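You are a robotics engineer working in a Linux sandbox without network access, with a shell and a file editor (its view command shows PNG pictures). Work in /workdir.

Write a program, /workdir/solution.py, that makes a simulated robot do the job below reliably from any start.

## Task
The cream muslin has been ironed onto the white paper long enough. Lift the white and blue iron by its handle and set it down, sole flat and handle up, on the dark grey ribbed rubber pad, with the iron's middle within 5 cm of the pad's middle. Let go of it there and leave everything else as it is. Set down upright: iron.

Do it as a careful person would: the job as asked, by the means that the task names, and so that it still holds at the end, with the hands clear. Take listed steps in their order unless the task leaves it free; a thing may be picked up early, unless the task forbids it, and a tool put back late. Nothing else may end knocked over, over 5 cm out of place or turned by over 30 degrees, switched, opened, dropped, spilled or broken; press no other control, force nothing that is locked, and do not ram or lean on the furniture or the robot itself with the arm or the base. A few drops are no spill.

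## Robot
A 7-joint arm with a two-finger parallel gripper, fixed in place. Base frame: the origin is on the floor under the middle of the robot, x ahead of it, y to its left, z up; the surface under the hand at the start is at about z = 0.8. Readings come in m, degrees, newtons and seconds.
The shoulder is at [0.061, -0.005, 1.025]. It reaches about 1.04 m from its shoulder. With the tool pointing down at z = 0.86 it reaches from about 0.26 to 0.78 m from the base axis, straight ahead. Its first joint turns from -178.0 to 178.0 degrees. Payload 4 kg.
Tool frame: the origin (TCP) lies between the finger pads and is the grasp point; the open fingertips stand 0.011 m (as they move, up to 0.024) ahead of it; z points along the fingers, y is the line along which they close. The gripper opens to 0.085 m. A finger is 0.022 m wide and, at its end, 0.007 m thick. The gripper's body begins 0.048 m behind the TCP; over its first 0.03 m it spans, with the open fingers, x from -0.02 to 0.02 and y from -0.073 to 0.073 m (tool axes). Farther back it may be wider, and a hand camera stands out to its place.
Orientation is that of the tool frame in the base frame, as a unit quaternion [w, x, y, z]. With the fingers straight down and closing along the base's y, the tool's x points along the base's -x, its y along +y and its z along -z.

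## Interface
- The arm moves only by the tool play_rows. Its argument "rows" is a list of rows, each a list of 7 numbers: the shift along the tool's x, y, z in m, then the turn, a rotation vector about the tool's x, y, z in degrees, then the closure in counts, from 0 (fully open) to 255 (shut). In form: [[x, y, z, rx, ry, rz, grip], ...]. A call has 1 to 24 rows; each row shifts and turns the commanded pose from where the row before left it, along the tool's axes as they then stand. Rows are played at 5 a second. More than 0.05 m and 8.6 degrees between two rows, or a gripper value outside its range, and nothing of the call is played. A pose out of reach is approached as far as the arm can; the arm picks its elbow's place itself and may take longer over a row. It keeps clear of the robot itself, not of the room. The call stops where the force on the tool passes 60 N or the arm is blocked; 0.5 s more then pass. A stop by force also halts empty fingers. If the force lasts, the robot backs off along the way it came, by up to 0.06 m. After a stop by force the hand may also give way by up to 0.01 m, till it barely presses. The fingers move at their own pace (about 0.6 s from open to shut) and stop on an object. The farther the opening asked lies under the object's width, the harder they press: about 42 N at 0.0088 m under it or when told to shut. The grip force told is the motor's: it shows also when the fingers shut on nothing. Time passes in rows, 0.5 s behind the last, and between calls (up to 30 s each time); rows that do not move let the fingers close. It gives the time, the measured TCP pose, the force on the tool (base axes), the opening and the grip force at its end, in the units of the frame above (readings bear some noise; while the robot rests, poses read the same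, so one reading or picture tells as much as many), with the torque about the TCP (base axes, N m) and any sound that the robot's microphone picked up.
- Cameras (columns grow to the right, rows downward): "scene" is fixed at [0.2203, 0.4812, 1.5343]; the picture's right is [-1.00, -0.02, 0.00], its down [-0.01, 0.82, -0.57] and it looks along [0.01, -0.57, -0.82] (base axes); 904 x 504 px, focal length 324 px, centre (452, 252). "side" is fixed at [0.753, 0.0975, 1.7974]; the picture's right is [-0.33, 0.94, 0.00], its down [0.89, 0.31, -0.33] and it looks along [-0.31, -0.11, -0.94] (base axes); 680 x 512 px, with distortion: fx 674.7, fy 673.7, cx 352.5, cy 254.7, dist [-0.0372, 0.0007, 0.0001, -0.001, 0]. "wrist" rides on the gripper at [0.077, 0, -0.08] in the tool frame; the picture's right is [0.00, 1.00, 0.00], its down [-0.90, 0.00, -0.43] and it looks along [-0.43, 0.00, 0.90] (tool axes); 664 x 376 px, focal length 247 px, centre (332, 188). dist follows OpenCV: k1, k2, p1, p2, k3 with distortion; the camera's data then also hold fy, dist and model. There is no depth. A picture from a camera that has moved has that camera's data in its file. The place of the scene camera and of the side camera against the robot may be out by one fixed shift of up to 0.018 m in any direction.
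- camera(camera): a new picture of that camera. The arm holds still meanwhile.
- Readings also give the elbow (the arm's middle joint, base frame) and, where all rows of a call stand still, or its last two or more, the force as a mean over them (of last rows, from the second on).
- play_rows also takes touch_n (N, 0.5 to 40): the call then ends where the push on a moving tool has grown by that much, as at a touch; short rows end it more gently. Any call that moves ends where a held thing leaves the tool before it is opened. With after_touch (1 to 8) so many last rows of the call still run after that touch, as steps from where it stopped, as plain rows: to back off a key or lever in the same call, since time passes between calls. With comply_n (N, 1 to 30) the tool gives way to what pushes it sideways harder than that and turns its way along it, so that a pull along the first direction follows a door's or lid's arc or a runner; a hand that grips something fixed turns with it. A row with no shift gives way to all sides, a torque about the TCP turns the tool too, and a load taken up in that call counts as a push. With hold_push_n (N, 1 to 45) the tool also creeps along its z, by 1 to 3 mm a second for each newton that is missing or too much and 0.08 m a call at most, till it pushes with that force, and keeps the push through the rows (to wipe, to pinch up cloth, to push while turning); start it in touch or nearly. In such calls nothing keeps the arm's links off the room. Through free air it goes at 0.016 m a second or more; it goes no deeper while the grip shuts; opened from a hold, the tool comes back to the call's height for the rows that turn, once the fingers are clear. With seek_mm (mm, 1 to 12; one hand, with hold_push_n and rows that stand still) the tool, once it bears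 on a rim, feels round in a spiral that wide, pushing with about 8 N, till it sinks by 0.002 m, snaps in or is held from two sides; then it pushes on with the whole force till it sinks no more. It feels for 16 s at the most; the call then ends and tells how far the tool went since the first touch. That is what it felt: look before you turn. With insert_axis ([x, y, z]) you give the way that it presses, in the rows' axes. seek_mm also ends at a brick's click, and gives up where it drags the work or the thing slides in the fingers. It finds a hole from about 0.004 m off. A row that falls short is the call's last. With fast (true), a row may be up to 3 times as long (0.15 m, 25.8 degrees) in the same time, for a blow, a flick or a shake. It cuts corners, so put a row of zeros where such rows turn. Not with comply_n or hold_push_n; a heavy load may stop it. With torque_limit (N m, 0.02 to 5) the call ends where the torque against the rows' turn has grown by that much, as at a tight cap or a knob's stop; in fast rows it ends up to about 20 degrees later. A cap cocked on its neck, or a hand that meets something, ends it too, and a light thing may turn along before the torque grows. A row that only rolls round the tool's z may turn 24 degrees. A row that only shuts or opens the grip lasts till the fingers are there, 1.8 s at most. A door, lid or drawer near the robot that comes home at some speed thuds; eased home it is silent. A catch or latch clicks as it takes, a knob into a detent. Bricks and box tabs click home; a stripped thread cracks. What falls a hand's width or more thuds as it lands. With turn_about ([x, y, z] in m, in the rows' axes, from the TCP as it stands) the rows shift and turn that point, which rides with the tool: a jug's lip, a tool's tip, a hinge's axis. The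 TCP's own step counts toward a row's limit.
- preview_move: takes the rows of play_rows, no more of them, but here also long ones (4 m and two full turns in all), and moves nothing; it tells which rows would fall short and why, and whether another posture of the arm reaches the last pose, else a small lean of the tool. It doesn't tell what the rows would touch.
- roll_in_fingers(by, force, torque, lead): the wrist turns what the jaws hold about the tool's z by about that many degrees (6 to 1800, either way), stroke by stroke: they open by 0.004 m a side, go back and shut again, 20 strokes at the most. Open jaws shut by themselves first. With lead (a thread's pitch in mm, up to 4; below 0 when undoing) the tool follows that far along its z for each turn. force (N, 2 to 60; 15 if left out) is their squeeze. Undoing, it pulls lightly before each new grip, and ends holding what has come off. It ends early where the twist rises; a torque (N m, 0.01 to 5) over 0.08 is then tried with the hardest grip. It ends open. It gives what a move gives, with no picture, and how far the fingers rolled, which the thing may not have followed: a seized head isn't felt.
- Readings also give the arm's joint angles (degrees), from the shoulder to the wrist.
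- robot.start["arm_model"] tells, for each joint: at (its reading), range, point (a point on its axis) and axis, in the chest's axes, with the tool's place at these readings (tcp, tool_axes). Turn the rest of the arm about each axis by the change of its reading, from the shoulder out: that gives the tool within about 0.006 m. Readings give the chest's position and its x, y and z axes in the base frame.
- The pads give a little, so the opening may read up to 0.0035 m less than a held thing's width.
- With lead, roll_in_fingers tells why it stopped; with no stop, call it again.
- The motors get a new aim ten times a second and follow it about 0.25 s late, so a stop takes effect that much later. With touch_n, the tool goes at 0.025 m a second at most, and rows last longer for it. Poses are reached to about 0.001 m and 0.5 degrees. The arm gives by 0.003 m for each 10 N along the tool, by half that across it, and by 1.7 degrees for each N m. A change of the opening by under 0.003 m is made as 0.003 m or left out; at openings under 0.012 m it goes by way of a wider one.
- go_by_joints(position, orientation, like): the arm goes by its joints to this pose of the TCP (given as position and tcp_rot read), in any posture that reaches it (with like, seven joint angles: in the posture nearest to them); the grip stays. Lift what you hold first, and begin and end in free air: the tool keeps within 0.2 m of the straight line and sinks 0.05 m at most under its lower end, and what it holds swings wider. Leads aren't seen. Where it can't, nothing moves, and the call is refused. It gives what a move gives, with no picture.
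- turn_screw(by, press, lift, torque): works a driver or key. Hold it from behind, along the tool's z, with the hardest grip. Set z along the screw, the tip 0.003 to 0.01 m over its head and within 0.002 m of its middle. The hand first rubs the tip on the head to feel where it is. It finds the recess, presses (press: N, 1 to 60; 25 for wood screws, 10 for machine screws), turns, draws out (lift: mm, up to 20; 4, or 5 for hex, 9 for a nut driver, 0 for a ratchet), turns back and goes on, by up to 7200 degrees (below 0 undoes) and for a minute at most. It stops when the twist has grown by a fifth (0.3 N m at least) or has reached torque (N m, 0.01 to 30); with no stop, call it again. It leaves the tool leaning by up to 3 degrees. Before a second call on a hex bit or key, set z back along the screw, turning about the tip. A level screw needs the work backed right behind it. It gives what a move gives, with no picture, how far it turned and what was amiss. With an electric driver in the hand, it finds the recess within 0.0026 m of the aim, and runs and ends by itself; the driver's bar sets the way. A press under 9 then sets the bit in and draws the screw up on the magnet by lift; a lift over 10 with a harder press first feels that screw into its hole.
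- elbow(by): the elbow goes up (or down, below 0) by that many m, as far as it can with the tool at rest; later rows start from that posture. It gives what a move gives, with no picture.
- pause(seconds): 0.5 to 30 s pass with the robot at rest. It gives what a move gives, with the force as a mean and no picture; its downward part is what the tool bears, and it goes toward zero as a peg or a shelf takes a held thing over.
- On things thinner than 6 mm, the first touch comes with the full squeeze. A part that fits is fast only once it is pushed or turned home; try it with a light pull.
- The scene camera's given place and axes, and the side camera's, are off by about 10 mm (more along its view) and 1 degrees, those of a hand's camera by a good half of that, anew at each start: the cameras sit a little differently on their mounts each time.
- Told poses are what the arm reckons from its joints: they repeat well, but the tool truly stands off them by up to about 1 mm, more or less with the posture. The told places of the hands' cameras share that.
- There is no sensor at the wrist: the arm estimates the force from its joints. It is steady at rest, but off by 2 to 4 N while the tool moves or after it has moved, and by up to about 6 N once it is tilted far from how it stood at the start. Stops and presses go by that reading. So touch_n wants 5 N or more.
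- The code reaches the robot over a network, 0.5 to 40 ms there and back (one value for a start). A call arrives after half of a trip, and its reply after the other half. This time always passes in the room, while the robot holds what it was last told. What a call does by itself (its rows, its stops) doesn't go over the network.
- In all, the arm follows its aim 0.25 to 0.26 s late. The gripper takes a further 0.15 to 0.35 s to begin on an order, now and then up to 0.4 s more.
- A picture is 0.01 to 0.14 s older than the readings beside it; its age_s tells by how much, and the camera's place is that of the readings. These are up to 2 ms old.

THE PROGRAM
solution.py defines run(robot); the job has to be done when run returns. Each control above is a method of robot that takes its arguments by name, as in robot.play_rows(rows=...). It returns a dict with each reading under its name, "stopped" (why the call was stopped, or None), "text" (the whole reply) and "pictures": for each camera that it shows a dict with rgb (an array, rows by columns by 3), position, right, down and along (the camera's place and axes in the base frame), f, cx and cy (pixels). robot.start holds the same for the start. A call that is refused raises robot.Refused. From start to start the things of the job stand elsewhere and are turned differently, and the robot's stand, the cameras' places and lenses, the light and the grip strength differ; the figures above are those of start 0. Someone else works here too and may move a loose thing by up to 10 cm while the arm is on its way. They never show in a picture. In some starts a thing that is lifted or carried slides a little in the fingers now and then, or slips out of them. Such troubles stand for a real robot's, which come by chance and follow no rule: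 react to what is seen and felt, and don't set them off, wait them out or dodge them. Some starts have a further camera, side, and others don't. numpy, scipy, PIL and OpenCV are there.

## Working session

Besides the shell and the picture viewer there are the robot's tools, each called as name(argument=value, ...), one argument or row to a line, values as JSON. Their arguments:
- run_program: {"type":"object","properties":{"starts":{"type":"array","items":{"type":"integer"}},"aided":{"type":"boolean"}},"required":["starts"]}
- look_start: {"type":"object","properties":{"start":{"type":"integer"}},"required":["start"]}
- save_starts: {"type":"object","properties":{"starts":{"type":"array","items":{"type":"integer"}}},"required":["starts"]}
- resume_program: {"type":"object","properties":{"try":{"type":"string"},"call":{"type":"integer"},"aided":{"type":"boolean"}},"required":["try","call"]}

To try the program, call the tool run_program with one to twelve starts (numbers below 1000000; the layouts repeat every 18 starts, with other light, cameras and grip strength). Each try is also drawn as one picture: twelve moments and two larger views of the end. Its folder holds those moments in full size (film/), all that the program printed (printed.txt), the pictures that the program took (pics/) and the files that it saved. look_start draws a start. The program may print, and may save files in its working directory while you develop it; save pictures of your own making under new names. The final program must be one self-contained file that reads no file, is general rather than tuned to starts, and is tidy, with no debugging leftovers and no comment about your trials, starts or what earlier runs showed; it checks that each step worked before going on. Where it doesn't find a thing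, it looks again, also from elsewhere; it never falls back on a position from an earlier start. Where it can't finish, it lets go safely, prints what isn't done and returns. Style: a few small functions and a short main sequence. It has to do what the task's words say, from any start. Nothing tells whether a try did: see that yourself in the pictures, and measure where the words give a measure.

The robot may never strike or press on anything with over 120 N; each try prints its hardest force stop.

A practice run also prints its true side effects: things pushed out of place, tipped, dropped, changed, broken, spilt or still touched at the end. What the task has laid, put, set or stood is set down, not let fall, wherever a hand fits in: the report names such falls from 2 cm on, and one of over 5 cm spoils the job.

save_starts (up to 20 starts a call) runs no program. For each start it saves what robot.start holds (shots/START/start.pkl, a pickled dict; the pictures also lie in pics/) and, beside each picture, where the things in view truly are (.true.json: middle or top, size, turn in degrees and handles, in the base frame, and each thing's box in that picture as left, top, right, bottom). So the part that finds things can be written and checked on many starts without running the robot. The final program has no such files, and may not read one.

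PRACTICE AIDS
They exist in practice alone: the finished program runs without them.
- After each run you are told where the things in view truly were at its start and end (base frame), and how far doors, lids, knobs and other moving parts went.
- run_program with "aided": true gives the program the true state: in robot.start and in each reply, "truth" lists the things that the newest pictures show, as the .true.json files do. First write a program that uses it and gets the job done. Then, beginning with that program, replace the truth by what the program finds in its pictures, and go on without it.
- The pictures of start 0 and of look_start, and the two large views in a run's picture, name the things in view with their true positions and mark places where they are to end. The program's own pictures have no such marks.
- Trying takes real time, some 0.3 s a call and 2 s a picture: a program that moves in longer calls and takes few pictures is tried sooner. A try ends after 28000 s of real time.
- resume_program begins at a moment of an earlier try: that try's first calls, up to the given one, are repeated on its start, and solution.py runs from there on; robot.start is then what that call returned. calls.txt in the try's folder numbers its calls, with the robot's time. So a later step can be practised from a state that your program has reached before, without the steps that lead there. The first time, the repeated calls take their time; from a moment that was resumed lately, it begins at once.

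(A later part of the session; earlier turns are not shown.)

View /workdir/tmp/m_scene0.png

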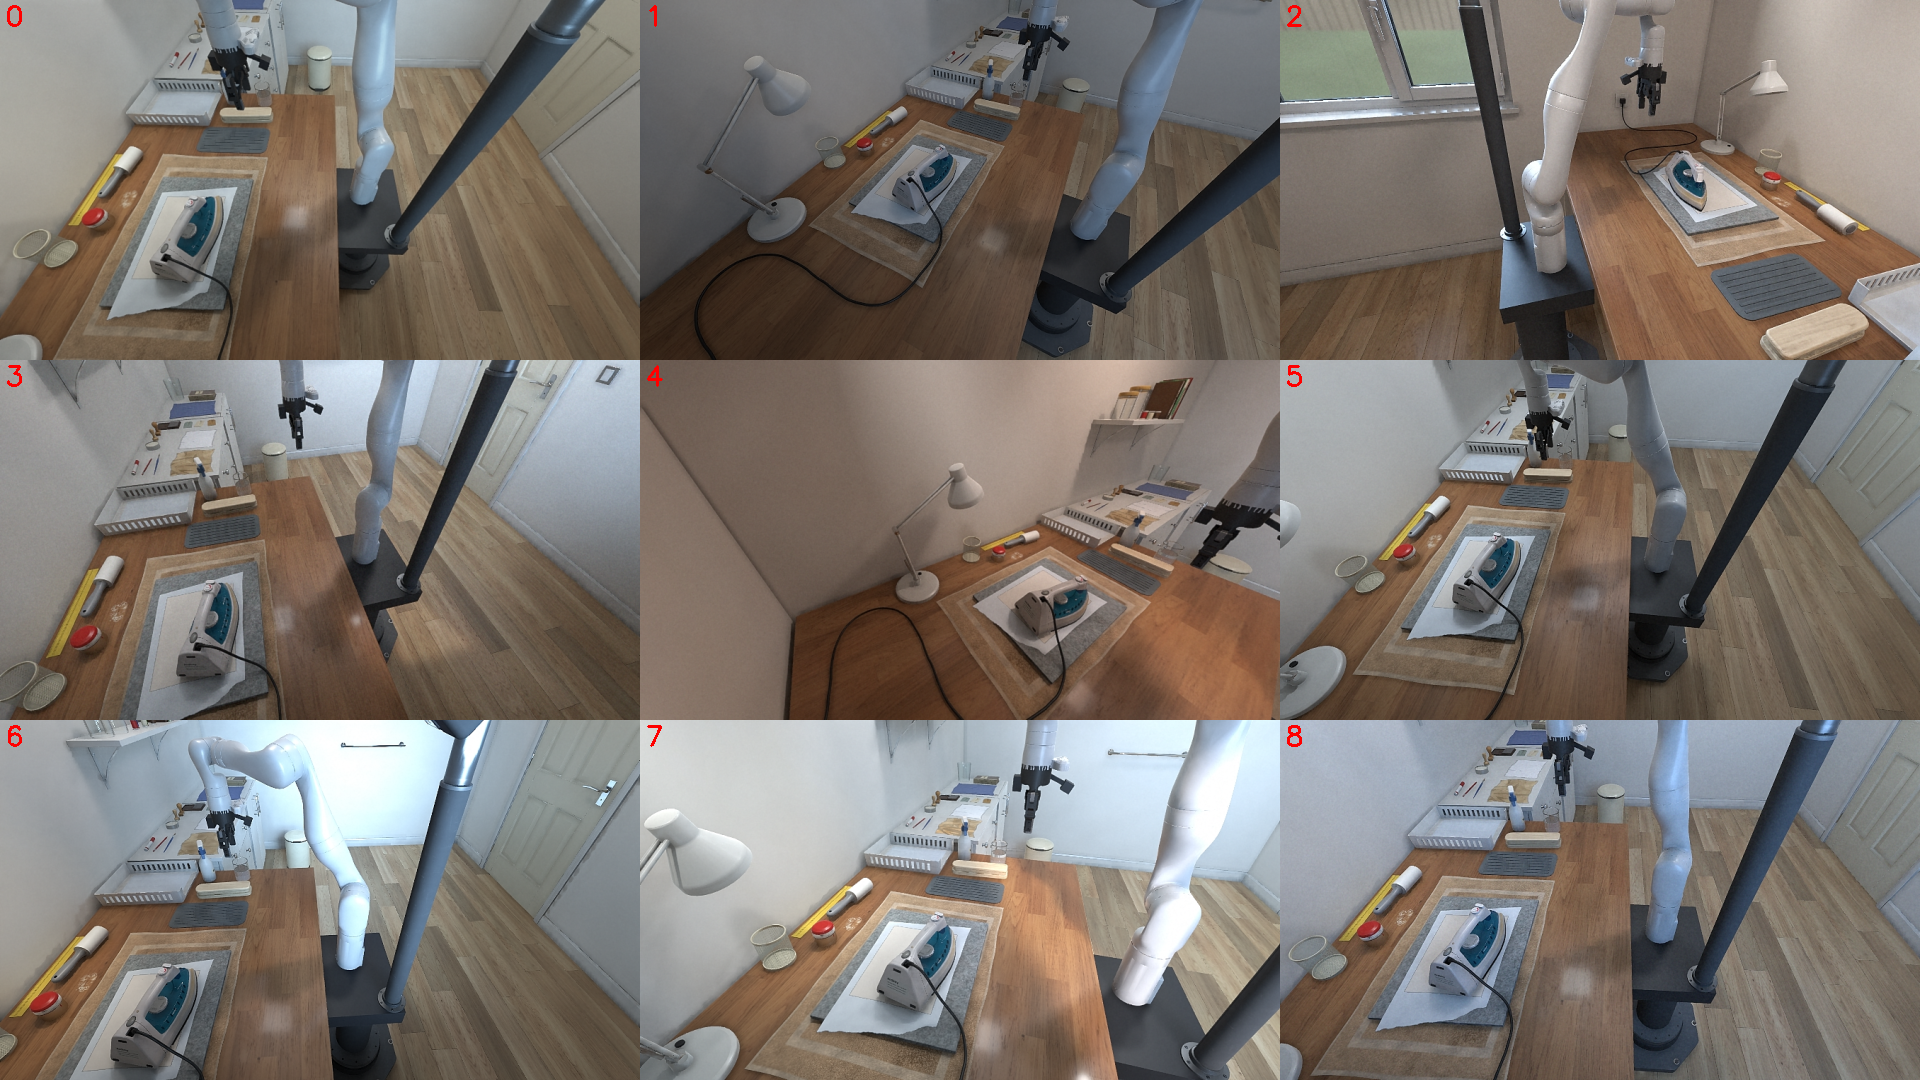

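View /workdir/tmp/m_wrist1.png

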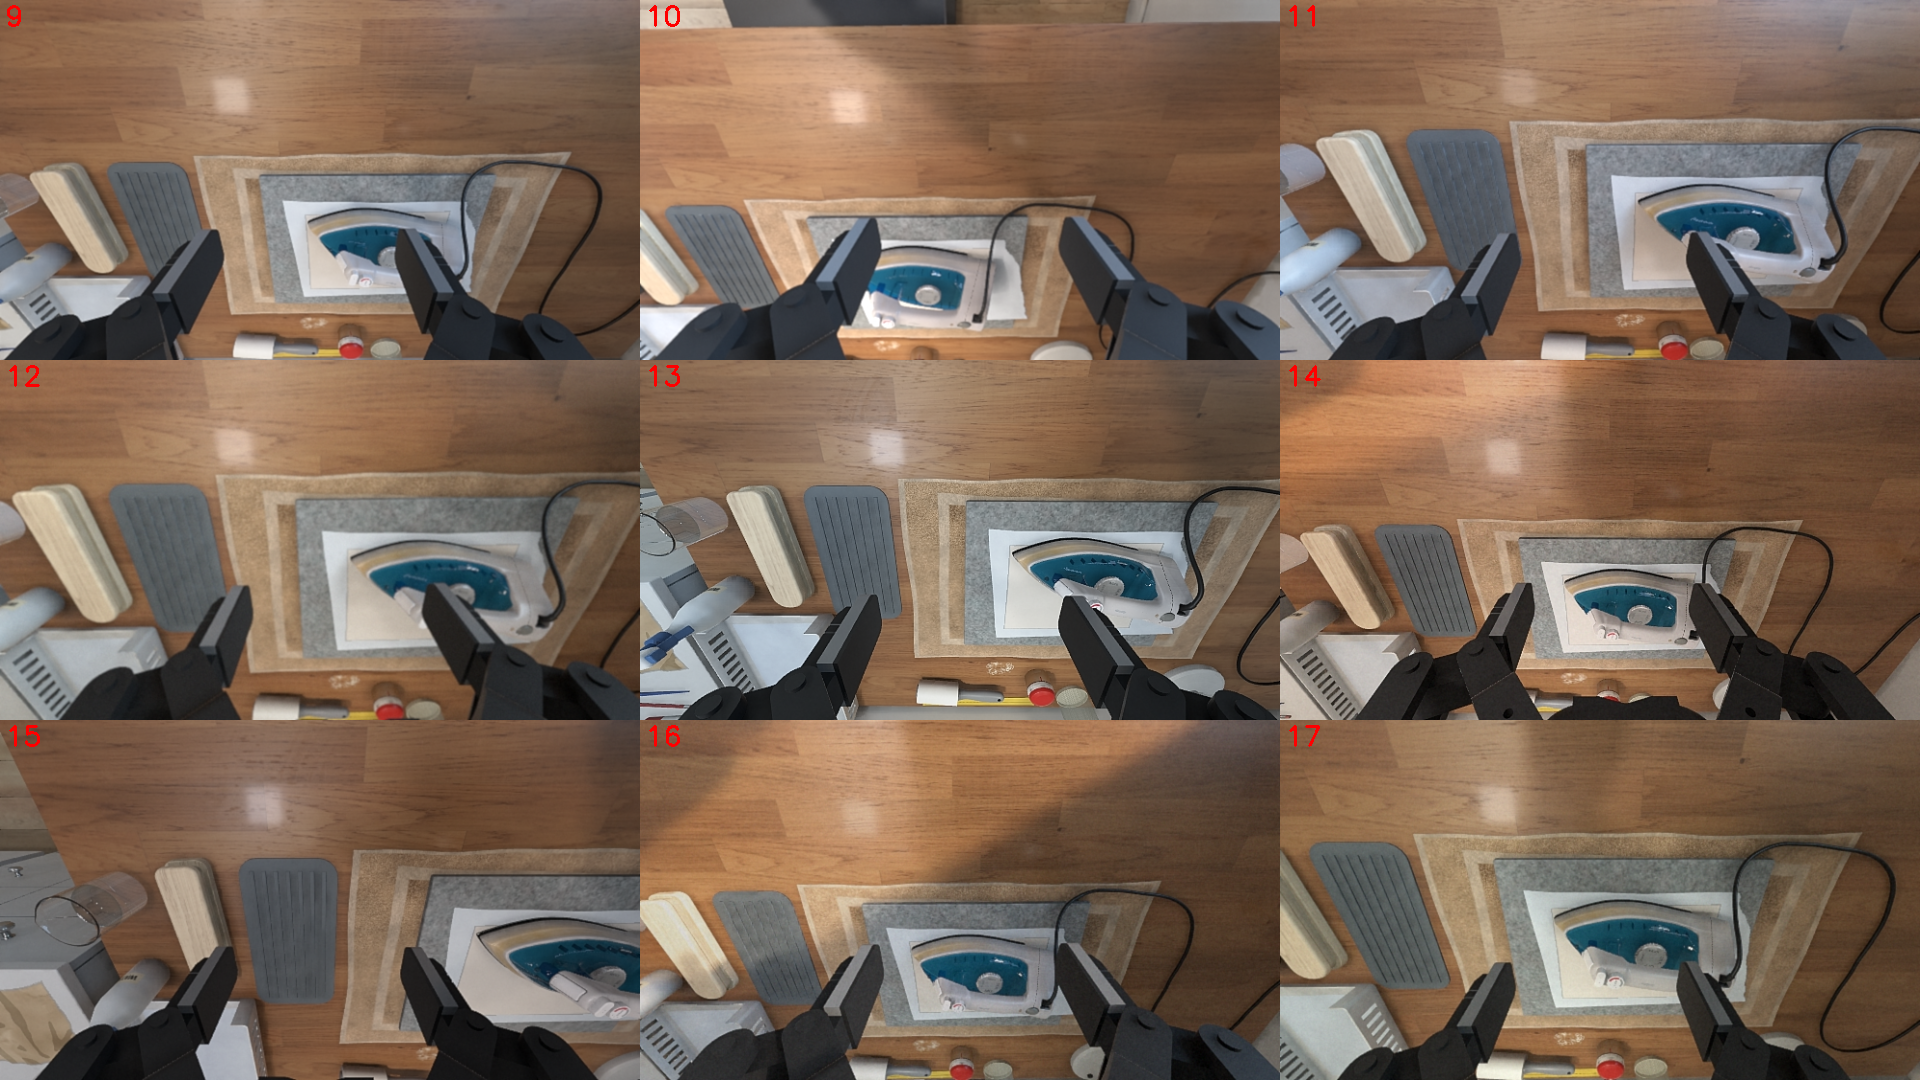

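```bash
cd /workdir; cat > solution.py <<'E'
import numpy as np, pickle
from scipy.spatial.transform import Rotation as Rot

def down(yaw, pitch=0):
    c, s = np.cos(np.radians(yaw)), np.sin(np.radians(yaw))
    R = np.array([[c, s, 0], [s, -c, 0], [0, 0, -1.0]])
    return R @ Rot.from_euler('y', pitch, degrees=True).as_matrix()

def quat(R):
    return Rot.from_matrix(R).as_quat(scalar_first=True).tolist()

def run(robot):
    T = {t['name']: t for t in robot.start['truth'] if 'centre' in t}
    iron = T['iron']; h = np.array(iron['handles'][0]); yaw = iron['yaw']
    log = []
    def look(cam_xy, z, psi, pitch, like=None):
        R = down(psi, pitch)
        cam = np.array([*cam_xy, z])
        p = cam - R @ np.array([0.077, 0, -0.08])
        az = np.degrees(np.arctan2(p[1], p[0] - 0.06))
        like = [az, 25, 0, 65, 0, 90, (psi - az + 180) % 360 - 180]
        try:
            r = robot.go_by_joints(position=p.tolist(), orientation=quat(R), like=like)
        except robot.Refused as e:
            print('refused', e); return
        print(r['text'])
        r = robot.camera(camera='wrist')
        print(r.keys())
        log.append(r)
    u = np.array([np.cos(np.radians(yaw)), np.sin(np.radians(yaw))]); v = np.array([-u[1], u[0]])
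    look([0.55, 0.0], 1.32, -90, 0)
    look(h[:2] + 0.15 * u, 1.25, yaw, 0)
    look(h[:2] + 0.077 * u, 1.13, yaw, 0)
    look(h[:2] + 0.077 * u, 1.08, yaw, 0)
    look(h[:2], 1.15, yaw, 25)
    look(h[:2] - 0.2 * v, 1.10, yaw - 90, -15)
    look([0.6, -0.225], 1.2, 0, 25)
    look([0.68, -0.225], 1.15, 0, 0)
    pickle.dump(log, open('explore.pkl', 'wb'))
E
```

```text
(no output)
```

run_program(
  starts=[0],
  aided=true,
)

```text
start 0: the program ran to its end; ended at 27 s after 14 calls; force stops 0; side effects: none; picture: runs/002_start0/film.png
truly, at the start (base frame, m): iron middle [0.607, 0.212, 0.88], turned -102.0 degrees; silicone iron rest top [0.605, -0.225, 0.806], turned -90.0 degrees; spray button middle [0.593, 0.15, 0.943], slid to -0.0 (shut 0.0, open 0.005); filler flap middle [0.59, 0.138, 0.914], turned to 0.0 degrees (shut 0.0, open 125.0); steam dial middle [0.597, 0.169, 0.945], turned to 0.0 degrees (shut 0.0, open 120.0); silicone iron rest middle [0.605, -0.225, 0.803], turned 0.0 degrees; wooden clapper middle [0.575, -0.365, 0.821], turned 3.0 degrees; heat dial middle [0.61, 0.226, 0.885], turned to 0.0 degrees (shut 0.0, open 270.0)
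truly, at the end (base frame, m): iron middle [0.607, 0.212, 0.88], turned -102.0 degrees; silicone iron rest top [0.605, -0.225, 0.806], turned -90.0 degrees; silicone iron rest middle [0.605, -0.225, 0.803], turned 0.0 degrees; trigger middle [0.66, -0.457, 0.95], turned to -0.0 degrees (shut 0.0, open 17.0); wooden clapper middle [0.575, -0.365, 0.821], turned 3.0 degrees; water sprayer middle [0.667, -0.476, 0.897], turned -70.0 degrees; filling cup middle [0.51, -0.485, 0.847], turned 90.0 degrees; filler flap middle [0.59, 0.138, 0.914], turned to 0.0 degrees (shut 0.0, open 125.0); spray button middle [0.593, 0.15, 0.943], slid to -0.0 (shut 0.0, open 0.005); steam dial middle [0.597, 0.169, 0.945], turned to 0.0 degrees (shut 0.0, open 120.0)
truly, parts that move: spray button slides from 0 (shut) to 5 (open) mm: -0 at the start, -0 to -0 on the way, -0 at the end; filler flap turns from 0 (shut) to 125 (open) degrees: 0 at the start, 0 to 0 on the way, 0 at the end; steam dial turns from 0 (shut) to 120 (open) degrees: 0 at the start, 0 to 0 on the way, 0 at the end; heat dial turns from 0 (shut) to 270 (open) degrees: 0 at the start, 0 to 0 on the way, 0 at the end; grey power button slides from 0 (shut) to 2 (open) mm: -0 at the start, -0 to -0 on the way, -0 at the end; dial turns from 0 (shut) to 355 (open) degrees: 0 at the start, 0 to 0 on the way, 0 at the end; trigger turns from 0 (shut) to 17 (open) degrees: -0 at the start, -0 to -0 on the way, -0 at the end
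[0.5, 0.2, 2.0]
ft_torque: [-0.01, 0.15, -0.13]
opening: 0.0852
grasp_force: 0.1
joint angles: [17.0, 40.1, 4.8, 24.8, -3.4, 115.1, -116.8]
elbow: [0.3208, 0.074, 1.347]
chest position: [0.0001, -0.0, 1.0249]
chest axes: [[1.0, 0.0, 0.0], [0.0, 1.0, 0.0], [0.0, 0.0, 1.0]]
dict_keys(['stopped', 'text', 'taken', 'truth', 'pictures'])
time: 5.0
position: [0.6104, 0.2255, 1.0502]
tcp_rot: [-0.001, -0.631, 0.776, 0.001]
force: [-0.2, 0.9, 4.1]
ft_torque: [-0.1, -0.01, -0.06]
opening: 0.0852
grasp_force: 0.1
joint angles: [28.9, 42.3, 18.4, 44.4, -12.4, 94.9, -117.7]
elbow: [0.3119, 0.132, 1.3349]
chest position: [0.0001, -0.0, 1.0249]
chest axes: [[1.0, 0.0, 0.0], [0.0, 1.0, 0.0], [0.0, 0.0, 1.0]]
dict_keys(['stopped', 'text', 'taken', 'truth', 'pictures'])
time: 6.5
position: [0.6101, 0.2246, 0.9997]
tcp_rot: [-0.001, -0.628, 0.778, 0.002]
force: [-1.0, 1.6, 4.1]
ft_torque: [-0.1, -0.24, -0.04]
opening: 0.0852
grasp_force: 0.1
joint angles: [22.8, 42.0, 2.0, 53.1, -1.5, 85.1, -123.5]
elbow: [0.3221, 0.1039, 1.3369]
chest position: [0.0001, -0.0, 1.0249]
chest axes: [[1.0, 0.0, 0.0], [0.0, 1.0, 0.0], [0.0, 0.0, 1.0]]
dict_keys(['stopped', 'text', 'taken', 'truth', 'pictures'])
refused it found no way there; nothing moved
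time: 19.5
position: [0.5076, 0.2468, 1.0424]
tcp_rot: [0.13, 0.105, 0.986, -0.013]
force: [1.0, 2.0, 2.3]
ft_torque: [-0.3, 0.26, -0.28]
opening: 0.0852
grasp_force: 0.1
joint angles: [23.3, 21.8, -17.6, 83.0, 19.6, 67.5, 122.5]
elbow: [0.204, 0.0559, 1.416]
chest position: [0.0001, -0.0, 1.0249]
chest axes: [[1.0, 0.0, 0.0], [0.0, 1.0, 0.0], [0.0, 0.0, 1.0]]
dict_keys(['stopped', 'text', 'taken', 'truth', 'pictures'])
time: 24.1
position: [0.564, -0.2254, 1.095]
tcp_rot: [0.0, 0.976, 0.0, 0.216]
force: [0.5, 2.8, -0.2]
ft_torque: [-0.28, 0.06, -0.39]
opening: 0.0852
grasp_force: 0.0
joint angles: [-12.1, 18.0, 27.1, 82.7, -25.6, 62.5, 44.7]
elbow: [0.188, -0.0339, 1.4241]
chest position: [0.0001, -0.0, 1.0249]
chest axes: [[1.0, 0.0, 0.0], [0.0, 1.0, 0.0], [0.0, 0.0, 1.0]]
dict_keys(['stopped', 'text', 'taken', 'truth', 'pictures'])
time: 26.6
position: [0.6036, -0.2251, 1.0691]
tcp_rot: [0.0, 1.0, 0.0, 0.0]
force: [0.8, 2.8, 1.1]
ft_torque: [-0.39, 0.24, -0.18]
opening: 0.0852
grasp_force: 0.0
joint angles: [-19.6, 40.8, 8.2, 42.7, -5.4, 96.7, 25.3]
elbow: [0.3181, -0.098, 1.342]
chest position: [0.0001, -0.0, 1.0249]
chest axes: [[1.0, 0.0, 0.0], [0.0, 1.0, 0.0], [0.0, 0.0, 1.0]]
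dict_keys(['stopped', 'text', 'taken', 'truth', 'pictures'])
```

```bash
cd /workdir; ls -R runs/002_start0 | head -70; cat runs/002_start0/calls.txt | cut -c1-200; head -16 runs/002_start0/printed.txt
```

```text
runs/002_start0:
calls.txt
explore.pkl
film
film.png
pics
printed.txt
solution.py

runs/002_start0/film:
00_0s.png
01_0s.png
02_6s.png
03_6s.png
04_6s.png
05_20s.png
06_20s.png
07_27s.png
08_27s.png
09_27s.png
10_27s.png
11_27s.png

runs/002_start0/pics:
000_scene.json
000_scene.png
000_side.json
000_side.png
000_wrist.json
000_wrist.png
003_wrist.json
003_wrist.png
005_wrist.json
005_wrist.png
008_wrist.json
008_wrist.png
012_wrist.json
012_wrist.png
014_wrist.json
014_wrist.png
017_wrist.json
017_wrist.png
1 3.2 s go_by_joints
2 3.2 s camera
3 5.0 s go_by_joints
4 5.0 s camera
5 6.5 s go_by_joints
6 6.5 s camera
7 19.5 s go_by_joints
8 19.5 s camera
9 24.1 s go_by_joints
10 24.1 s camera
11 26.6 s go_by_joints
12 26.6 s camera
refused it found no way there; nothing moved
time: 3.2
position: [0.5946, 0.1536, 1.1705]
tcp_rot: [0.001, -0.629, 0.777, 0.001]
force: [0.5, 0.2, 2.0]
ft_torque: [-0.01, 0.15, -0.13]
opening: 0.0852
grasp_force: 0.1
joint angles: [17.0, 40.1, 4.8, 24.8, -3.4, 115.1, -116.8]
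elbow: [0.3208, 0.074, 1.347]
chest position: [0.0001, -0.0, 1.0249]
chest axes: [[1.0, 0.0, 0.0], [0.0, 1.0, 0.0], [0.0, 0.0, 1.0]]
dict_keys(['stopped', 'text', 'taken', 'truth', 'pictures'])
time: 5.0
position: [0.6104, 0.2255, 1.0502]
tcp_rot: [-0.001, -0.631, 0.776, 0.001]
```

```bash
cd /workdir; python3 - <<'E'
import cv2, numpy as np
ims=[cv2.resize(cv2.imread(f'runs/002_start0/pics/{n}_wrist.png'),None,fx=1.45,fy=1.45,interpolation=cv2.INTER_CUBIC) for n in ['003','005','008','012','014','017']]
cv2.imwrite('tmp/a.png',np.vstack([np.hstack(ims[i*2:i*2+2]) for i in range(3)]))
E
```

```text
(no output)
```

View /workdir/tmp/a.png

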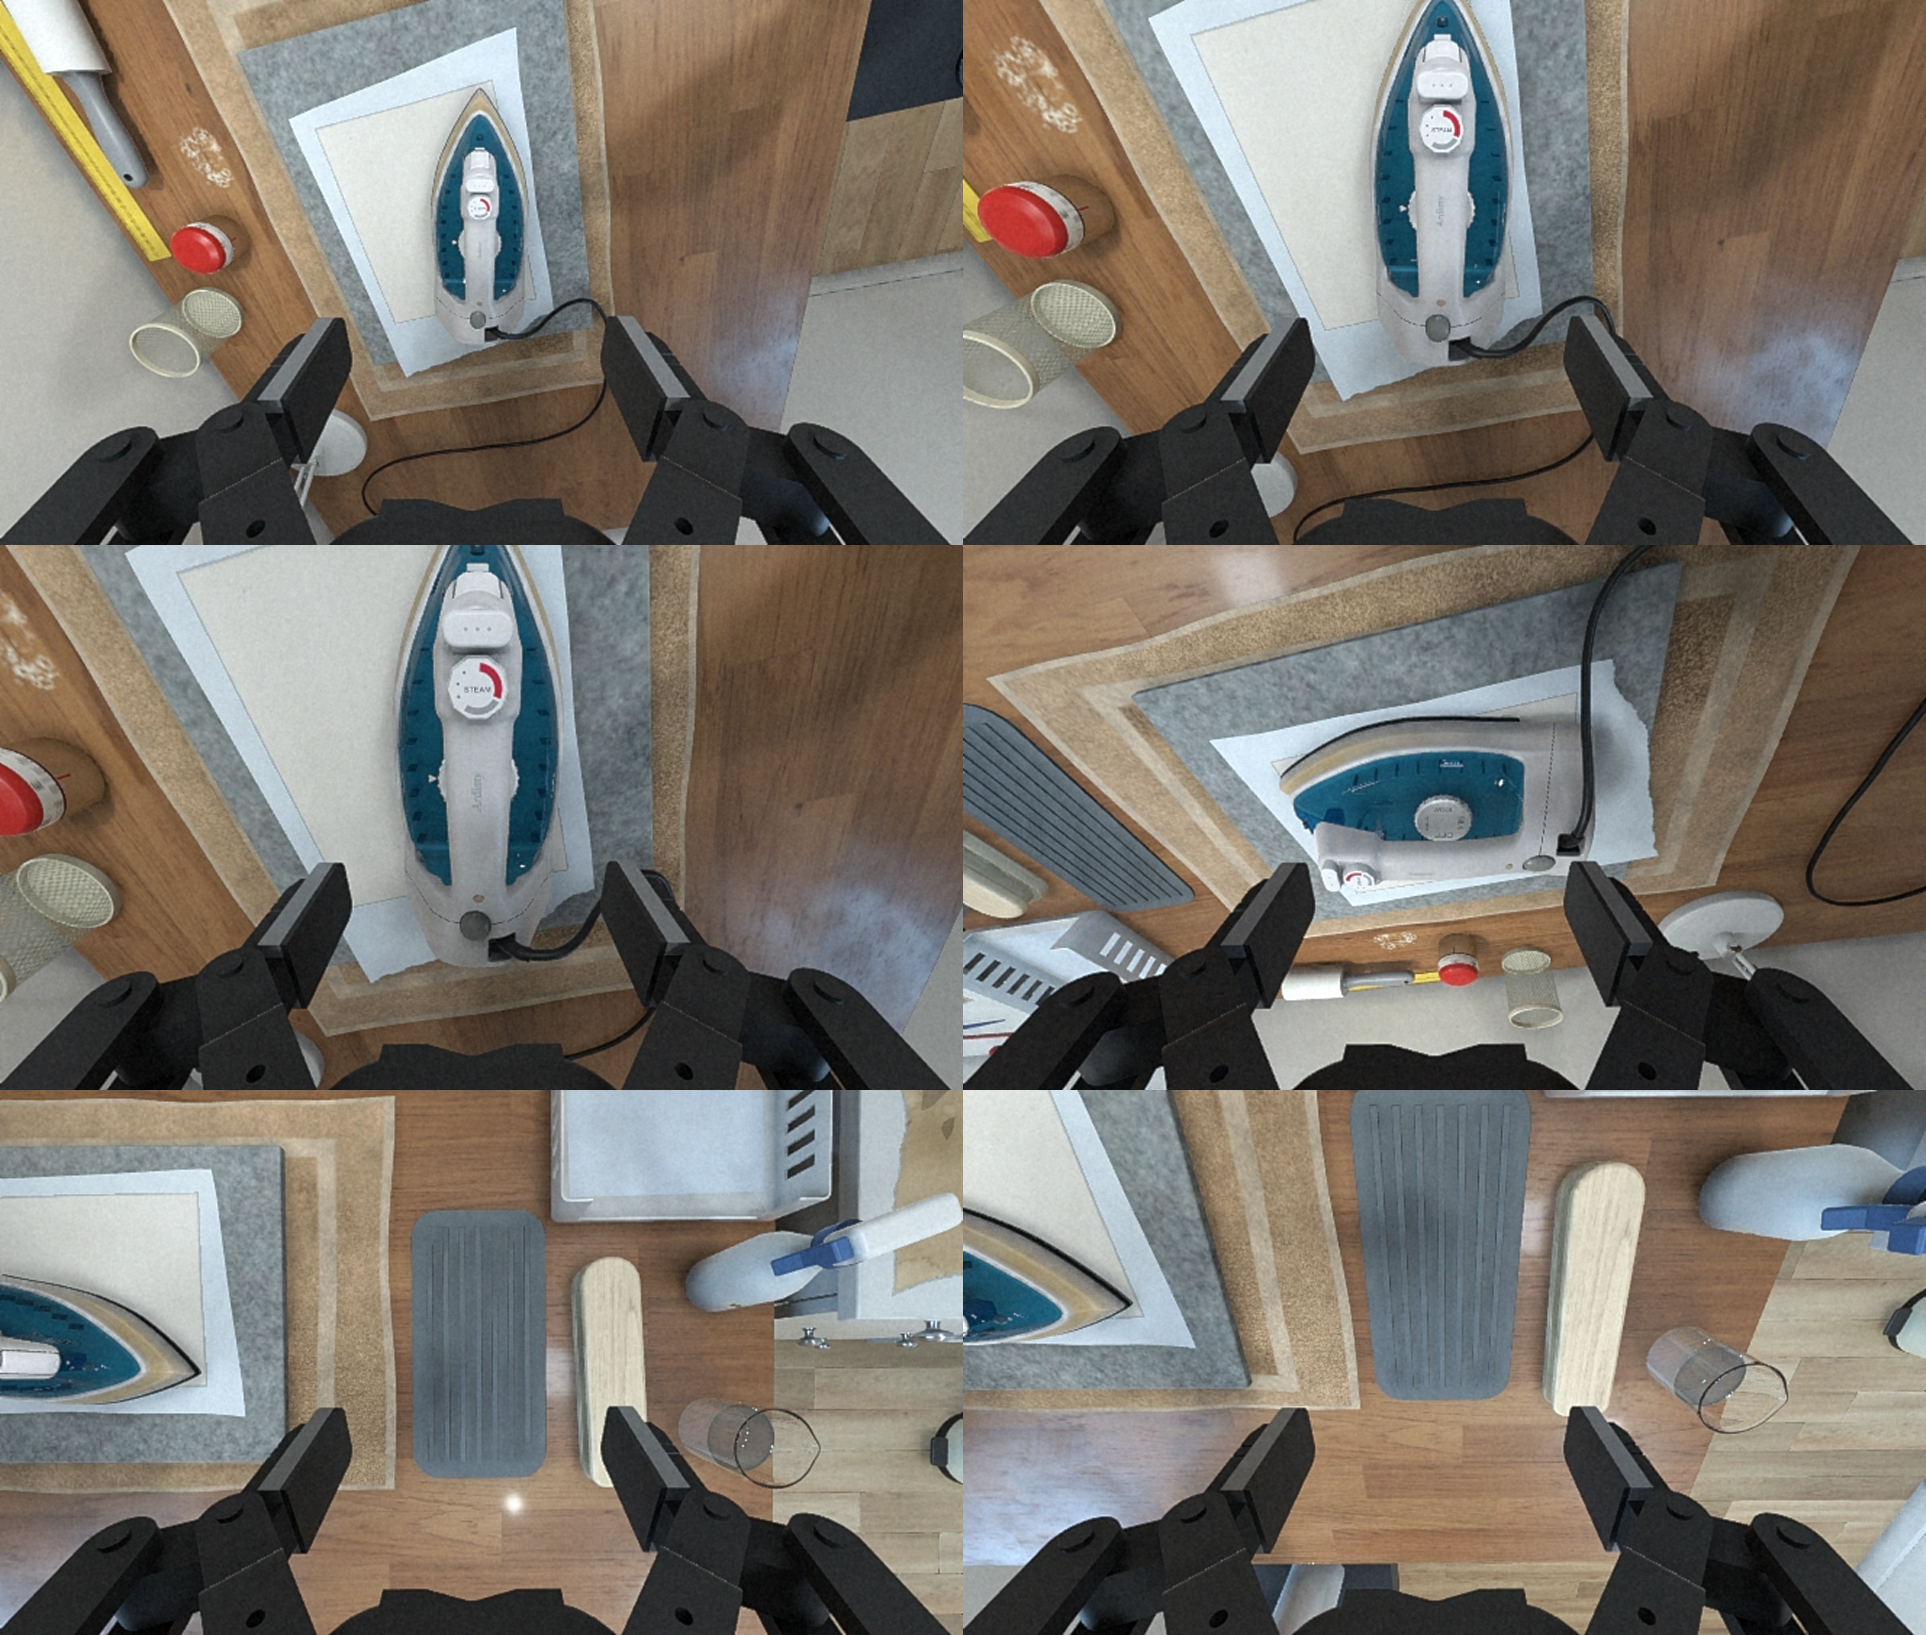

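```bash
cd /workdir; cat > solution.py <<'E'
import numpy as np, pickle
from scipy.spatial.transform import Rotation as Rot

def down(yaw, pitch=0):
    c, s = np.cos(np.radians(yaw)), np.sin(np.radians(yaw))
    R = np.array([[c, s, 0], [s, -c, 0], [0, 0, -1.0]])
    return R @ Rot.from_euler('y', pitch, degrees=True).as_matrix()

def quat(R):
    return Rot.from_matrix(R).as_quat(scalar_first=True).tolist()

def run(robot):
    T = {t['name']: t for t in robot.start['truth'] if 'centre' in t}
    iron = T['iron']; h = np.array(iron['handles'][0]); yaw = iron['yaw']
    pad = np.array([0.605, iron['centre'][1] - 0.437, 0.807])
    log = []
    S = {'r': robot.start}
    def show(tag, r):
        S['r'] = r
        R = Rot.from_quat(r['tcp_rot'], scalar_first=True).as_matrix()
        ir = [(t['centre'], t['yaw'], t['tilt'], t['foot_top_z']) for t in r.get('truth', []) if t['name'] == 'iron']
        print(tag, r['time'], r['position'], np.round(R[:, 2], 3), round(np.degrees(np.arctan2(R[1, 0], R[0, 0])), 1), 'F', r['force'], r['ft_torque'], r['opening'], r['grasp_force'], r['stopped'], list(r.get('pictures', {})), ir, r['joint angles'])
        log.append(r)
    def move(tag, p, R, grip, step=0.03, turn=6, **kw):
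        r = S['r']; p0 = np.array(r['position']); R0 = Rot.from_quat(r['tcp_rot'], scalar_first=True)
        rv = (R0.inv() * Rot.from_matrix(R)).as_rotvec(degrees=True)
        n = int(max(1, np.ceil(np.linalg.norm(p - p0) / step), np.ceil(np.linalg.norm(rv) / turn)))
        rows = []
        for i in range(n):
            Ri = R0 * Rot.from_rotvec(rv * i / n, degrees=True)
            rows.append([*Ri.inv().apply((p - p0) / n), *(rv / n), grip])
        show(tag, robot.play_rows(rows=[[float(v) for v in row] for row in rows], **kw))
    u = np.array([np.cos(np.radians(yaw)), np.sin(np.radians(yaw)), 0])
    p = h + [0, 0, 0.12]; az = np.degrees(np.arctan2(p[1], p[0] - 0.06))
    show('go', robot.go_by_joints(position=p.tolist(), orientation=quat(down(yaw)), like=[az, 25, 0, 65, 0, 90, (yaw - az + 180) % 360 - 180]))
    g = h + [0, 0, -0.004]
    move('down', g, down(yaw), 0, step=0.02)
    print(S['r']['text'])
    show('pause', robot.pause(seconds=0.5))
    show('shut', robot.play_rows(rows=[[0, 0, 0, 0, 0, 0, 255]]))
    show('pause', robot.pause(seconds=0.5))
    for i in range(4):
        show('lift', robot.play_rows(rows=[[0, 0, -0.004, 0, 0, 0, 255]] * 2 + [[0, 0, 0, 0, 0, 0, 255]] * 3))
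    show('zero', robot.play_rows(rows=[[0, 0, 0, 0, 0, 0, 255]] * 3))
    z = S['r']['position'][2]
    end = np.array([pad[0] - 0.013, pad[1], z])
    for k in range(1, 5):
        t = k / 4
        move('carry', np.array([*(g[:2] * (1 - t) + end[:2] * t), z]), down(yaw * (1 - t)), 255, step=0.02, turn=4)
        show('pause', robot.pause(seconds=0.5))
    for i in range(7):
        show('lower', robot.play_rows(rows=[[0, 0, 0.003, 0, 0, 0, 255]] * 2 + [[0, 0, 0, 0, 0, 0, 255]] * 3))
    show('open', robot.play_rows(rows=[[0, 0, 0, 0, 0, 0, 0]]))
    move('up', end + [0, 0, 0.15], down(0), 0)
    pickle.dump(log, open('explore.pkl', 'wb'))
E
```

```text
(no output)
```

run_program(
  starts=[0],
  aided=true,
)

```text
start 0: the program ran to its end; ended at 43 s after 27 calls; force stops 0; side effects: none; picture: runs/003_start0/film.png
truly, at the start (base frame, m): iron middle [0.607, 0.212, 0.88], turned -102.0 degrees; silicone iron rest top [0.605, -0.225, 0.806], turned -90.0 degrees; spray button middle [0.593, 0.15, 0.943], slid to -0.0 (shut 0.0, open 0.005); filler flap middle [0.59, 0.138, 0.914], turned to 0.0 degrees (shut 0.0, open 125.0); steam dial middle [0.597, 0.169, 0.945], turned to 0.0 degrees (shut 0.0, open 120.0); silicone iron rest middle [0.605, -0.225, 0.803], turned 0.0 degrees; wooden clapper middle [0.575, -0.365, 0.821], turned 3.0 degrees; heat dial middle [0.61, 0.226, 0.885], turned to 0.0 degrees (shut 0.0, open 270.0)
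truly, at the end (base frame, m): iron middle [0.606, -0.226, 0.87], turned -1.0 degrees; silicone iron rest top [0.605, -0.225, 0.806], turned -90.0 degrees; steam dial middle [0.65, -0.226, 0.935], turned to 0.0 degrees (shut 0.0, open 120.0); spray button middle [0.67, -0.226, 0.933], slid to -0.0 (shut 0.0, open 0.005); grey power button middle [0.521, -0.223, 0.92], slid to -0.0 (shut 0.0, open 0.002); filler flap middle [0.682, -0.227, 0.903], turned to 0.0 degrees (shut 0.0, open 125.0); heat dial middle [0.591, -0.226, 0.874], turned to 0.0 degrees (shut 0.0, open 270.0); trigger middle [0.66, -0.457, 0.95], turned to -0.0 degrees (shut 0.0, open 17.0); silicone iron rest middle [0.605, -0.225, 0.803], turned 0.0 degrees; wooden clapper middle [0.575, -0.365, 0.821], turned 3.0 degrees; water sprayer middle [0.667, -0.476, 0.897], turned -70.0 degrees; filling cup middle [0.51, -0.485, 0.847], turned 90.0 degrees
truly, parts that move: spray button slides from 0 (shut) to 5 (open) mm: -0 at the start, -0 to -0 on the way, -0 at the end; filler flap turns from 0 (shut) to 125 (open) degrees: 0 at the start, 0 to 0 on the way, 0 at the end; steam dial turns from 0 (shut) to 120 (open) degrees: 0 at the start, 0 to 0 on the way, 0 at the end; heat dial turns from 0 (shut) to 270 (open) degrees: 0 at the start, 0 to 0 on the way, 0 at the end; grey power button slides from 0 (shut) to 2 (open) mm: -0 at the start, -0 to -0 on the way, -0 at the end; dial turns from 0 (shut) to 355 (open) degrees: 0 at the start, 0 to 0 on the way, 0 at the end; trigger turns from 0 (shut) to 17 (open) degrees: -0 at the start, -0 to -0 on the way, -0 at the end
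 42.0 None [] [([0.608, -0.119, 0.911], -26.0, 0, [0.847, 0.975])] [-10.6, 36.1, 2.7, 72.1, -1.8, 71.7, -12.2]
carry 27.5 [0.5923, -0.2249, 0.9582] [-0.002  0.    -1.   ] -0.1 F [1.2, 2.7, -10.0] [-0.14, 0.24, -0.36] 0.03 41.4 None [] [([0.605, -0.225, 0.912], -1.0, 0, [0.848, 0.976])] [-24.3, 40.6, -2.5, 63.6, 1.7, 75.9, 21.8]
pause 28.5 [0.5922, -0.2252, 0.9585] [-0.002  0.    -1.   ] -0.2 F [-0.1, 3.1, -9.5] [-0.23, 0.01, -0.36] 0.03 41.6 None [] [([0.605, -0.226, 0.912], -1.0, 0, [0.848, 0.976])] [-24.2, 40.5, -2.4, 63.6, 1.7, 75.9, 21.8]
lower 30.0 [0.5925, -0.225, 0.9527] [-0.002  0.    -1.   ] -0.2 F [0.3, 3.1, -9.4] [-0.33, 0.09, -0.18] 0.03 41.9 None [] [([0.605, -0.225, 0.906], -1.0, 0, [0.842, 0.97])] [-24.2, 40.8, -2.4, 64.2, 1.7, 75.1, 21.7]
lower 31.5 [0.5926, -0.2247, 0.9467] [-0.002  0.    -1.   ] -0.2 F [0.9, 2.4, -8.0] [-0.22, 0.21, -0.11] 0.03 41.7 None [] [([0.606, -0.225, 0.9], -1.0, 0, [0.836, 0.964])] [-24.2, 41.1, -2.4, 64.8, 1.7, 74.2, 21.7]
lower 33.0 [0.5925, -0.2253, 0.9403] [-0.002  0.    -1.   ] -0.2 F [-0.3, 3.2, -9.3] [-0.26, 0.0, -0.23] 0.03 41.8 None [] [([0.605, -0.226, 0.894], -1.0, 0, [0.83, 0.958])] [-24.2, 41.4, -2.4, 65.5, 1.7, 73.2, 21.7]
lower 34.5 [0.5926, -0.225, 0.934] [-0.002  0.    -1.   ] -0.2 F [0.2, 1.9, -8.9] [-0.08, 0.1, -0.12] 0.03 42.0 None [] [([0.605, -0.225, 0.888], -1.0, 0, [0.823, 0.952])] [-24.2, 41.6, -2.4, 66.3, 1.8, 72.3, 21.7]
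lower 36.0 [0.5927, -0.2247, 0.9279] [-0.002 -0.002 -1.   ] -0.2 F [2.4, 3.1, -9.3] [-0.23, 0.51, -0.25] 0.03 41.4 None [] [([0.606, -0.225, 0.882], -1.0, 0, [0.817, 0.946])] [-24.2, 41.9, -2.4, 66.8, 1.8, 71.4, 21.7]
lower 37.5 [0.5929, -0.2246, 0.9221] [-0.002 -0.002 -1.   ] -0.1 F [-1.4, 2.2, -8.3] [-0.22, -0.16, -0.23] 0.03 41.6 None [] [([0.606, -0.225, 0.876], -1.0, 0, [0.812, 0.94])] [-24.1, 42.2, -2.4, 67.3, 1.8, 70.5, 21.6]
lower 39.0 [0.5922, -0.2259, 0.9169] [-0.002 -0.002 -1.   ] -0.2 F [-0.2, 1.9, -9.5] [-0.19, 0.07, -0.25] 0.03 41.9 None [] [([0.605, -0.226, 0.871], -1.0, 0, [0.806, 0.935])] [-24.2, 42.4, -2.4, 67.9, 1.8, 69.8, 21.7]
open 41.3 [0.5922, -0.225, 0.9162] [ 0.002 -0.004 -1.   ] 0.1 F [-0.8, 1.7, 2.0] [-0.23, -0.03, -0.14] 0.0852 0.1 None [] [([0.606, -0.226, 0.87], -1.0, 0, [0.807, 0.933])] [-24.2, 42.3, -2.4, 68.4, 1.9, 69.2, 21.9]
up 43.2 [0.5922, -0.2252, 1.1083] [-0.002  0.002 -1.   ] 0.1 F [-0.6, 1.0, 0.8] [-0.16, -0.11, -0.2] 0.0852 0.1 None [] [([0.606, -0.226, 0.87], -1.0, 0, [0.807, 0.933])] [-23.7, 40.5, -1.8, 36.2, 1.1, 103.4, 22.7]
```

```bash
cd /workdir; head -32 runs/003_start0/printed.txt | cut -c1-260
```

```text
go 3.0 [0.6101, 0.2254, 1.0499] [-0.002 -0.001 -1.   ] -102.2 F [0.0, 0.3, 2.4] [-0.12, -0.05, -0.23] 0.0852 0.1 None [] [([0.607, 0.212, 0.88], -102.0, 0, [0.817, 0.943])] [29.2, 42.1, 19.0, 44.8, -12.6, 94.6, -118.1]
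down 4.9 [0.6101, 0.2247, 0.9264] [ 0.002  0.001 -1.   ] -101.8 F [-0.6, 2.1, 3.3] [-0.28, 0.05, -0.1] 0.0852 0.1 None [] [([0.607, 0.212, 0.88], -102.0, 0, [0.817, 0.943])] [30.7, 44.5, 18.2, 63.2, -13.2, 74.0, -115.6]
time: 4.9
position: [0.6101, 0.2247, 0.9264]
tcp_rot: [0.001, -0.631, 0.776, 0.0]
force: [-0.6, 2.1, 3.3]
ft_torque: [-0.28, 0.05, -0.1]
opening: 0.0852
grasp_force: 0.1
joint angles: [30.7, 44.5, 18.2, 63.2, -13.2, 74.0, -115.6]
elbow: [0.3179, 0.1459, 1.323]
joints allow a turn about the tool's z of: [70.0, -330.0]
chest position: [0.0001, -0.0, 1.0249]
chest axes: [[1.0, 0.0, 0.0], [0.0, 1.0, 0.0], [0.0, 0.0, 1.0]]
pause 5.9 [0.6097, 0.2246, 0.9262] [ 0.002  0.001 -1.   ] -101.8 F [-0.3, 0.9, 3.0] [-0.14, 0.08, -0.06] 0.0852 0.0 None [] [([0.607, 0.212, 0.88], -102.0, 0, [0.817, 0.943])] [30.7, 44.5, 18.2, 63.4, -13.2, 73.9, -115.6]
shut 7.4 [0.6097, 0.2245, 0.9266] [ 0.002  0.001 -1.   ] -101.8 F [-1.9, 0.8, 2.5] [-0.15, -0.05, -0.06] 0.03 42.1 None [] [([0.607, 0.212, 0.88], -102.0, 0, [0.817, 0.943])] [30.7, 44.5, 18.2, 63.4, -13.1, 73.9, -115.6]
pause 8.4 [0.6097, 0.2245, 0.9266] [ 0.002  0.001 -1.   ] -101.8 F [-1.9, 0.9, 2.7] [-0.14, -0.04, -0.07] 0.03 41.9 None [] [([0.607, 0.212, 0.88], -102.0, 0, [0.817, 0.943])] [30.7, 44.5, 18.2, 63.4, -13.1, 73.9, -115.6]
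lift 9.9 [0.6102, 0.2245, 0.9303] [ 0.002  0.001 -1.   ] -101.8 F [0.2, 1.4, -9.8] [-0.17, 0.07, -0.16] 0.03 41.8 None [] [([0.607, 0.212, 0.884], -102.0, 0, [0.82, 0.947])] [30.6, 44.3, 18.2, 63.0, -13.2, 74.5, -115.6]
lift 11.4 [0.6102, 0.2249, 0.9411] [ 0.002  0.001 -1.   ] -101.8 F [1.1, 0.8, -9.2] [-0.15, 0.2, -0.21] 0.03 42.2 None [] [([0.607, 0.212, 0.895], -102.0, 0, [0.831, 0.958])] [30.6, 43.8, 18.4, 61.8, -13.0, 76.1, -115.8]
lift 13.1 [0.6104, 0.2253, 0.9495] [ 0.002  0.001 -1.   ] -101.8 F [-0.9, 2.0, -11.2] [-0.38, -0.14, -0.25] 0.03 41.6 None [] [([0.607, 0.213, 0.903], -102.0, 0, [0.84, 0.966])] [30.6, 43.6, 18.4, 60.7, -13.0, 77.4, -116.0]
lift 15.3 [0.6106, 0.2248, 0.9579] [ 0.002  0.001 -1.   ] -101.8 F [-0.1, 1.8, -8.6] [-0.19, -0.05, -0.19] 0.03 42.2 None [] [([0.608, 0.212, 0.912], -102.0, 0, [0.848, 0.975])] [30.5, 43.3, 18.5, 59.7, -12.9, 78.7, -116.0]
zero 16.4 [0.6105, 0.2247, 0.9578] [ 0.002  0.001 -1.   ] -101.8 F [0.0, 1.8, -8.6] [-0.18, -0.03, -0.19] 0.03 41.9 None [] [([0.608, 0.212, 0.911], -102.0, 0, [0.848, 0.975])] [30.5, 43.3, 18.5, 59.7, -12.9, 78.7, -116.0]
carry 18.7 [0.6049, 0.1125, 0.9583] [-0.007 -0.005 -1.   ] -76.5 F [0.5, 2.2, -11.5] [-0.09, 0.13, -0.28] 0.03 41.7 None [] [([0.607, 0.1, 0.912], -77.0, 1, [0.848, 0.977])] [18.7, 37.7, 13.3, 69.4, -8.2, 74.1, -82.2]
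pause 19.7 [0.605, 0.1129, 0.9581] [-0.007 -0.005 -1.   ] -76.5 F [0.9, 1.8, -11.9] [-0.06, 0.17, -0.28] 0.03 42.0 None [] [([0.607, 0.1, 0.912], -77.0, 1, [0.847, 0.976])] [18.7, 37.8, 13.3, 69.4, -8.2, 74.1, -82.3]
carry 21.7 [0.6006, -0.0002, 0.9577] [ 0.004  0.    -1.   ] -51.4 F [0.0, 1.6, -10.6] [-0.02, -0.03, -0.25] 0.03 41.6 None [] [([0.608, -0.01, 0.911], -52.0, 0, [0.847, 0.975])] [4.3, 35.0, 8.0, 74.1, -4.9, 70.9, -47.5]
pause 22.7 [0.6008, -0.0001, 0.9578] [ 0.003  0.005 -1.   ] -51.1 F [-1.0, 0.6, -11.2] [0.11, -0.18, -0.22] 0.03 41.7 None [] [([0.609, -0.01, 0.911], -52.0, 0, [0.848, 0.975])] [4.1, 35.0, 7.9, 74.0, -5.0, 71.1, -47.1]
carry 24.6 [0.5969, -0.1128, 0.9578] [ 0.006 -0.001 -1.   ] -25.8 F [-0.4, 3.0, -9.8] [-0.16, 0.1, -0.28] 0.03 41.3 None [] [([0.609, -0.119, 0.911], -26.0, 1, [0.847, 0.976])] [-10.5, 36.0, 2.8, 72.1, -1.7, 71.6, -12.5]
pause 25.6 [0.5964, -0.1126, 0.9573] [ 0.002  0.002 -1.   ] -25.7 F [-1.5, 3.0, -10.5] [-0.16, -0.09, -0.18] 0.03 42.0 None [] [([0.608, -0.119, 0.911], -26.0, 0, [0.847, 0.975])] [-10.6, 36.1, 2.7, 72.1, -1.8, 71.7, -12.2]
carry 27.5 [0.5923, -0.2249, 0.9582] [-0.002  0.    -1.   ] -0.1 F [1.2, 2.7, -10.0] [-0.14, 0.24, -0.36] 0.03 41.4 None [] [([0.605, -0.225, 0.912], -1.0, 0, [0.848, 0.976])] [-24.3, 40.6, -2.5, 63.6, 1.7, 75.9, 21.8]
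pause 28.5 [0.5922, -0.2252, 0.9585] [-0.002  0.    -1.   ] -0.2 F [-0.1, 3.1, -9.5] [-0.23, 0.01, -0.36] 0.03 41.6 None [] [([0.605, -0.226, 0.912], -1.0, 0, [0.848, 0.976])] [-24.2, 40.5, -2.4, 63.6, 1.7, 75.9, 21.8]
lower 30.0 [0.5925, -0.225, 0.9527] [-0.002  0.    -1.   ] -0.2 F [0.3, 3.1, -9.4] [-0.33, 0.09, -0.18] 0.03 41.9 None [] [([0.605, -0.225, 0.906], -1.0, 0, [0.842, 0.97])] [-24.2, 40.8, -2.4, 64.2, 1.7, 75.1, 21.7]
lower 31.5 [0.5926, -0.2247, 0.9467] [-0.002  0.    -1.   ] -0.2 F [0.9, 2.4, -8.0] [-0.22, 0.21, -0.11] 0.03 41.7 None [] [([0.606, -0.225, 0.9], -1.0, 0, [0.836, 0.964])] [-24.2, 41.1, -2.4, 64.8, 1.7, 74.2, 21.7]
```

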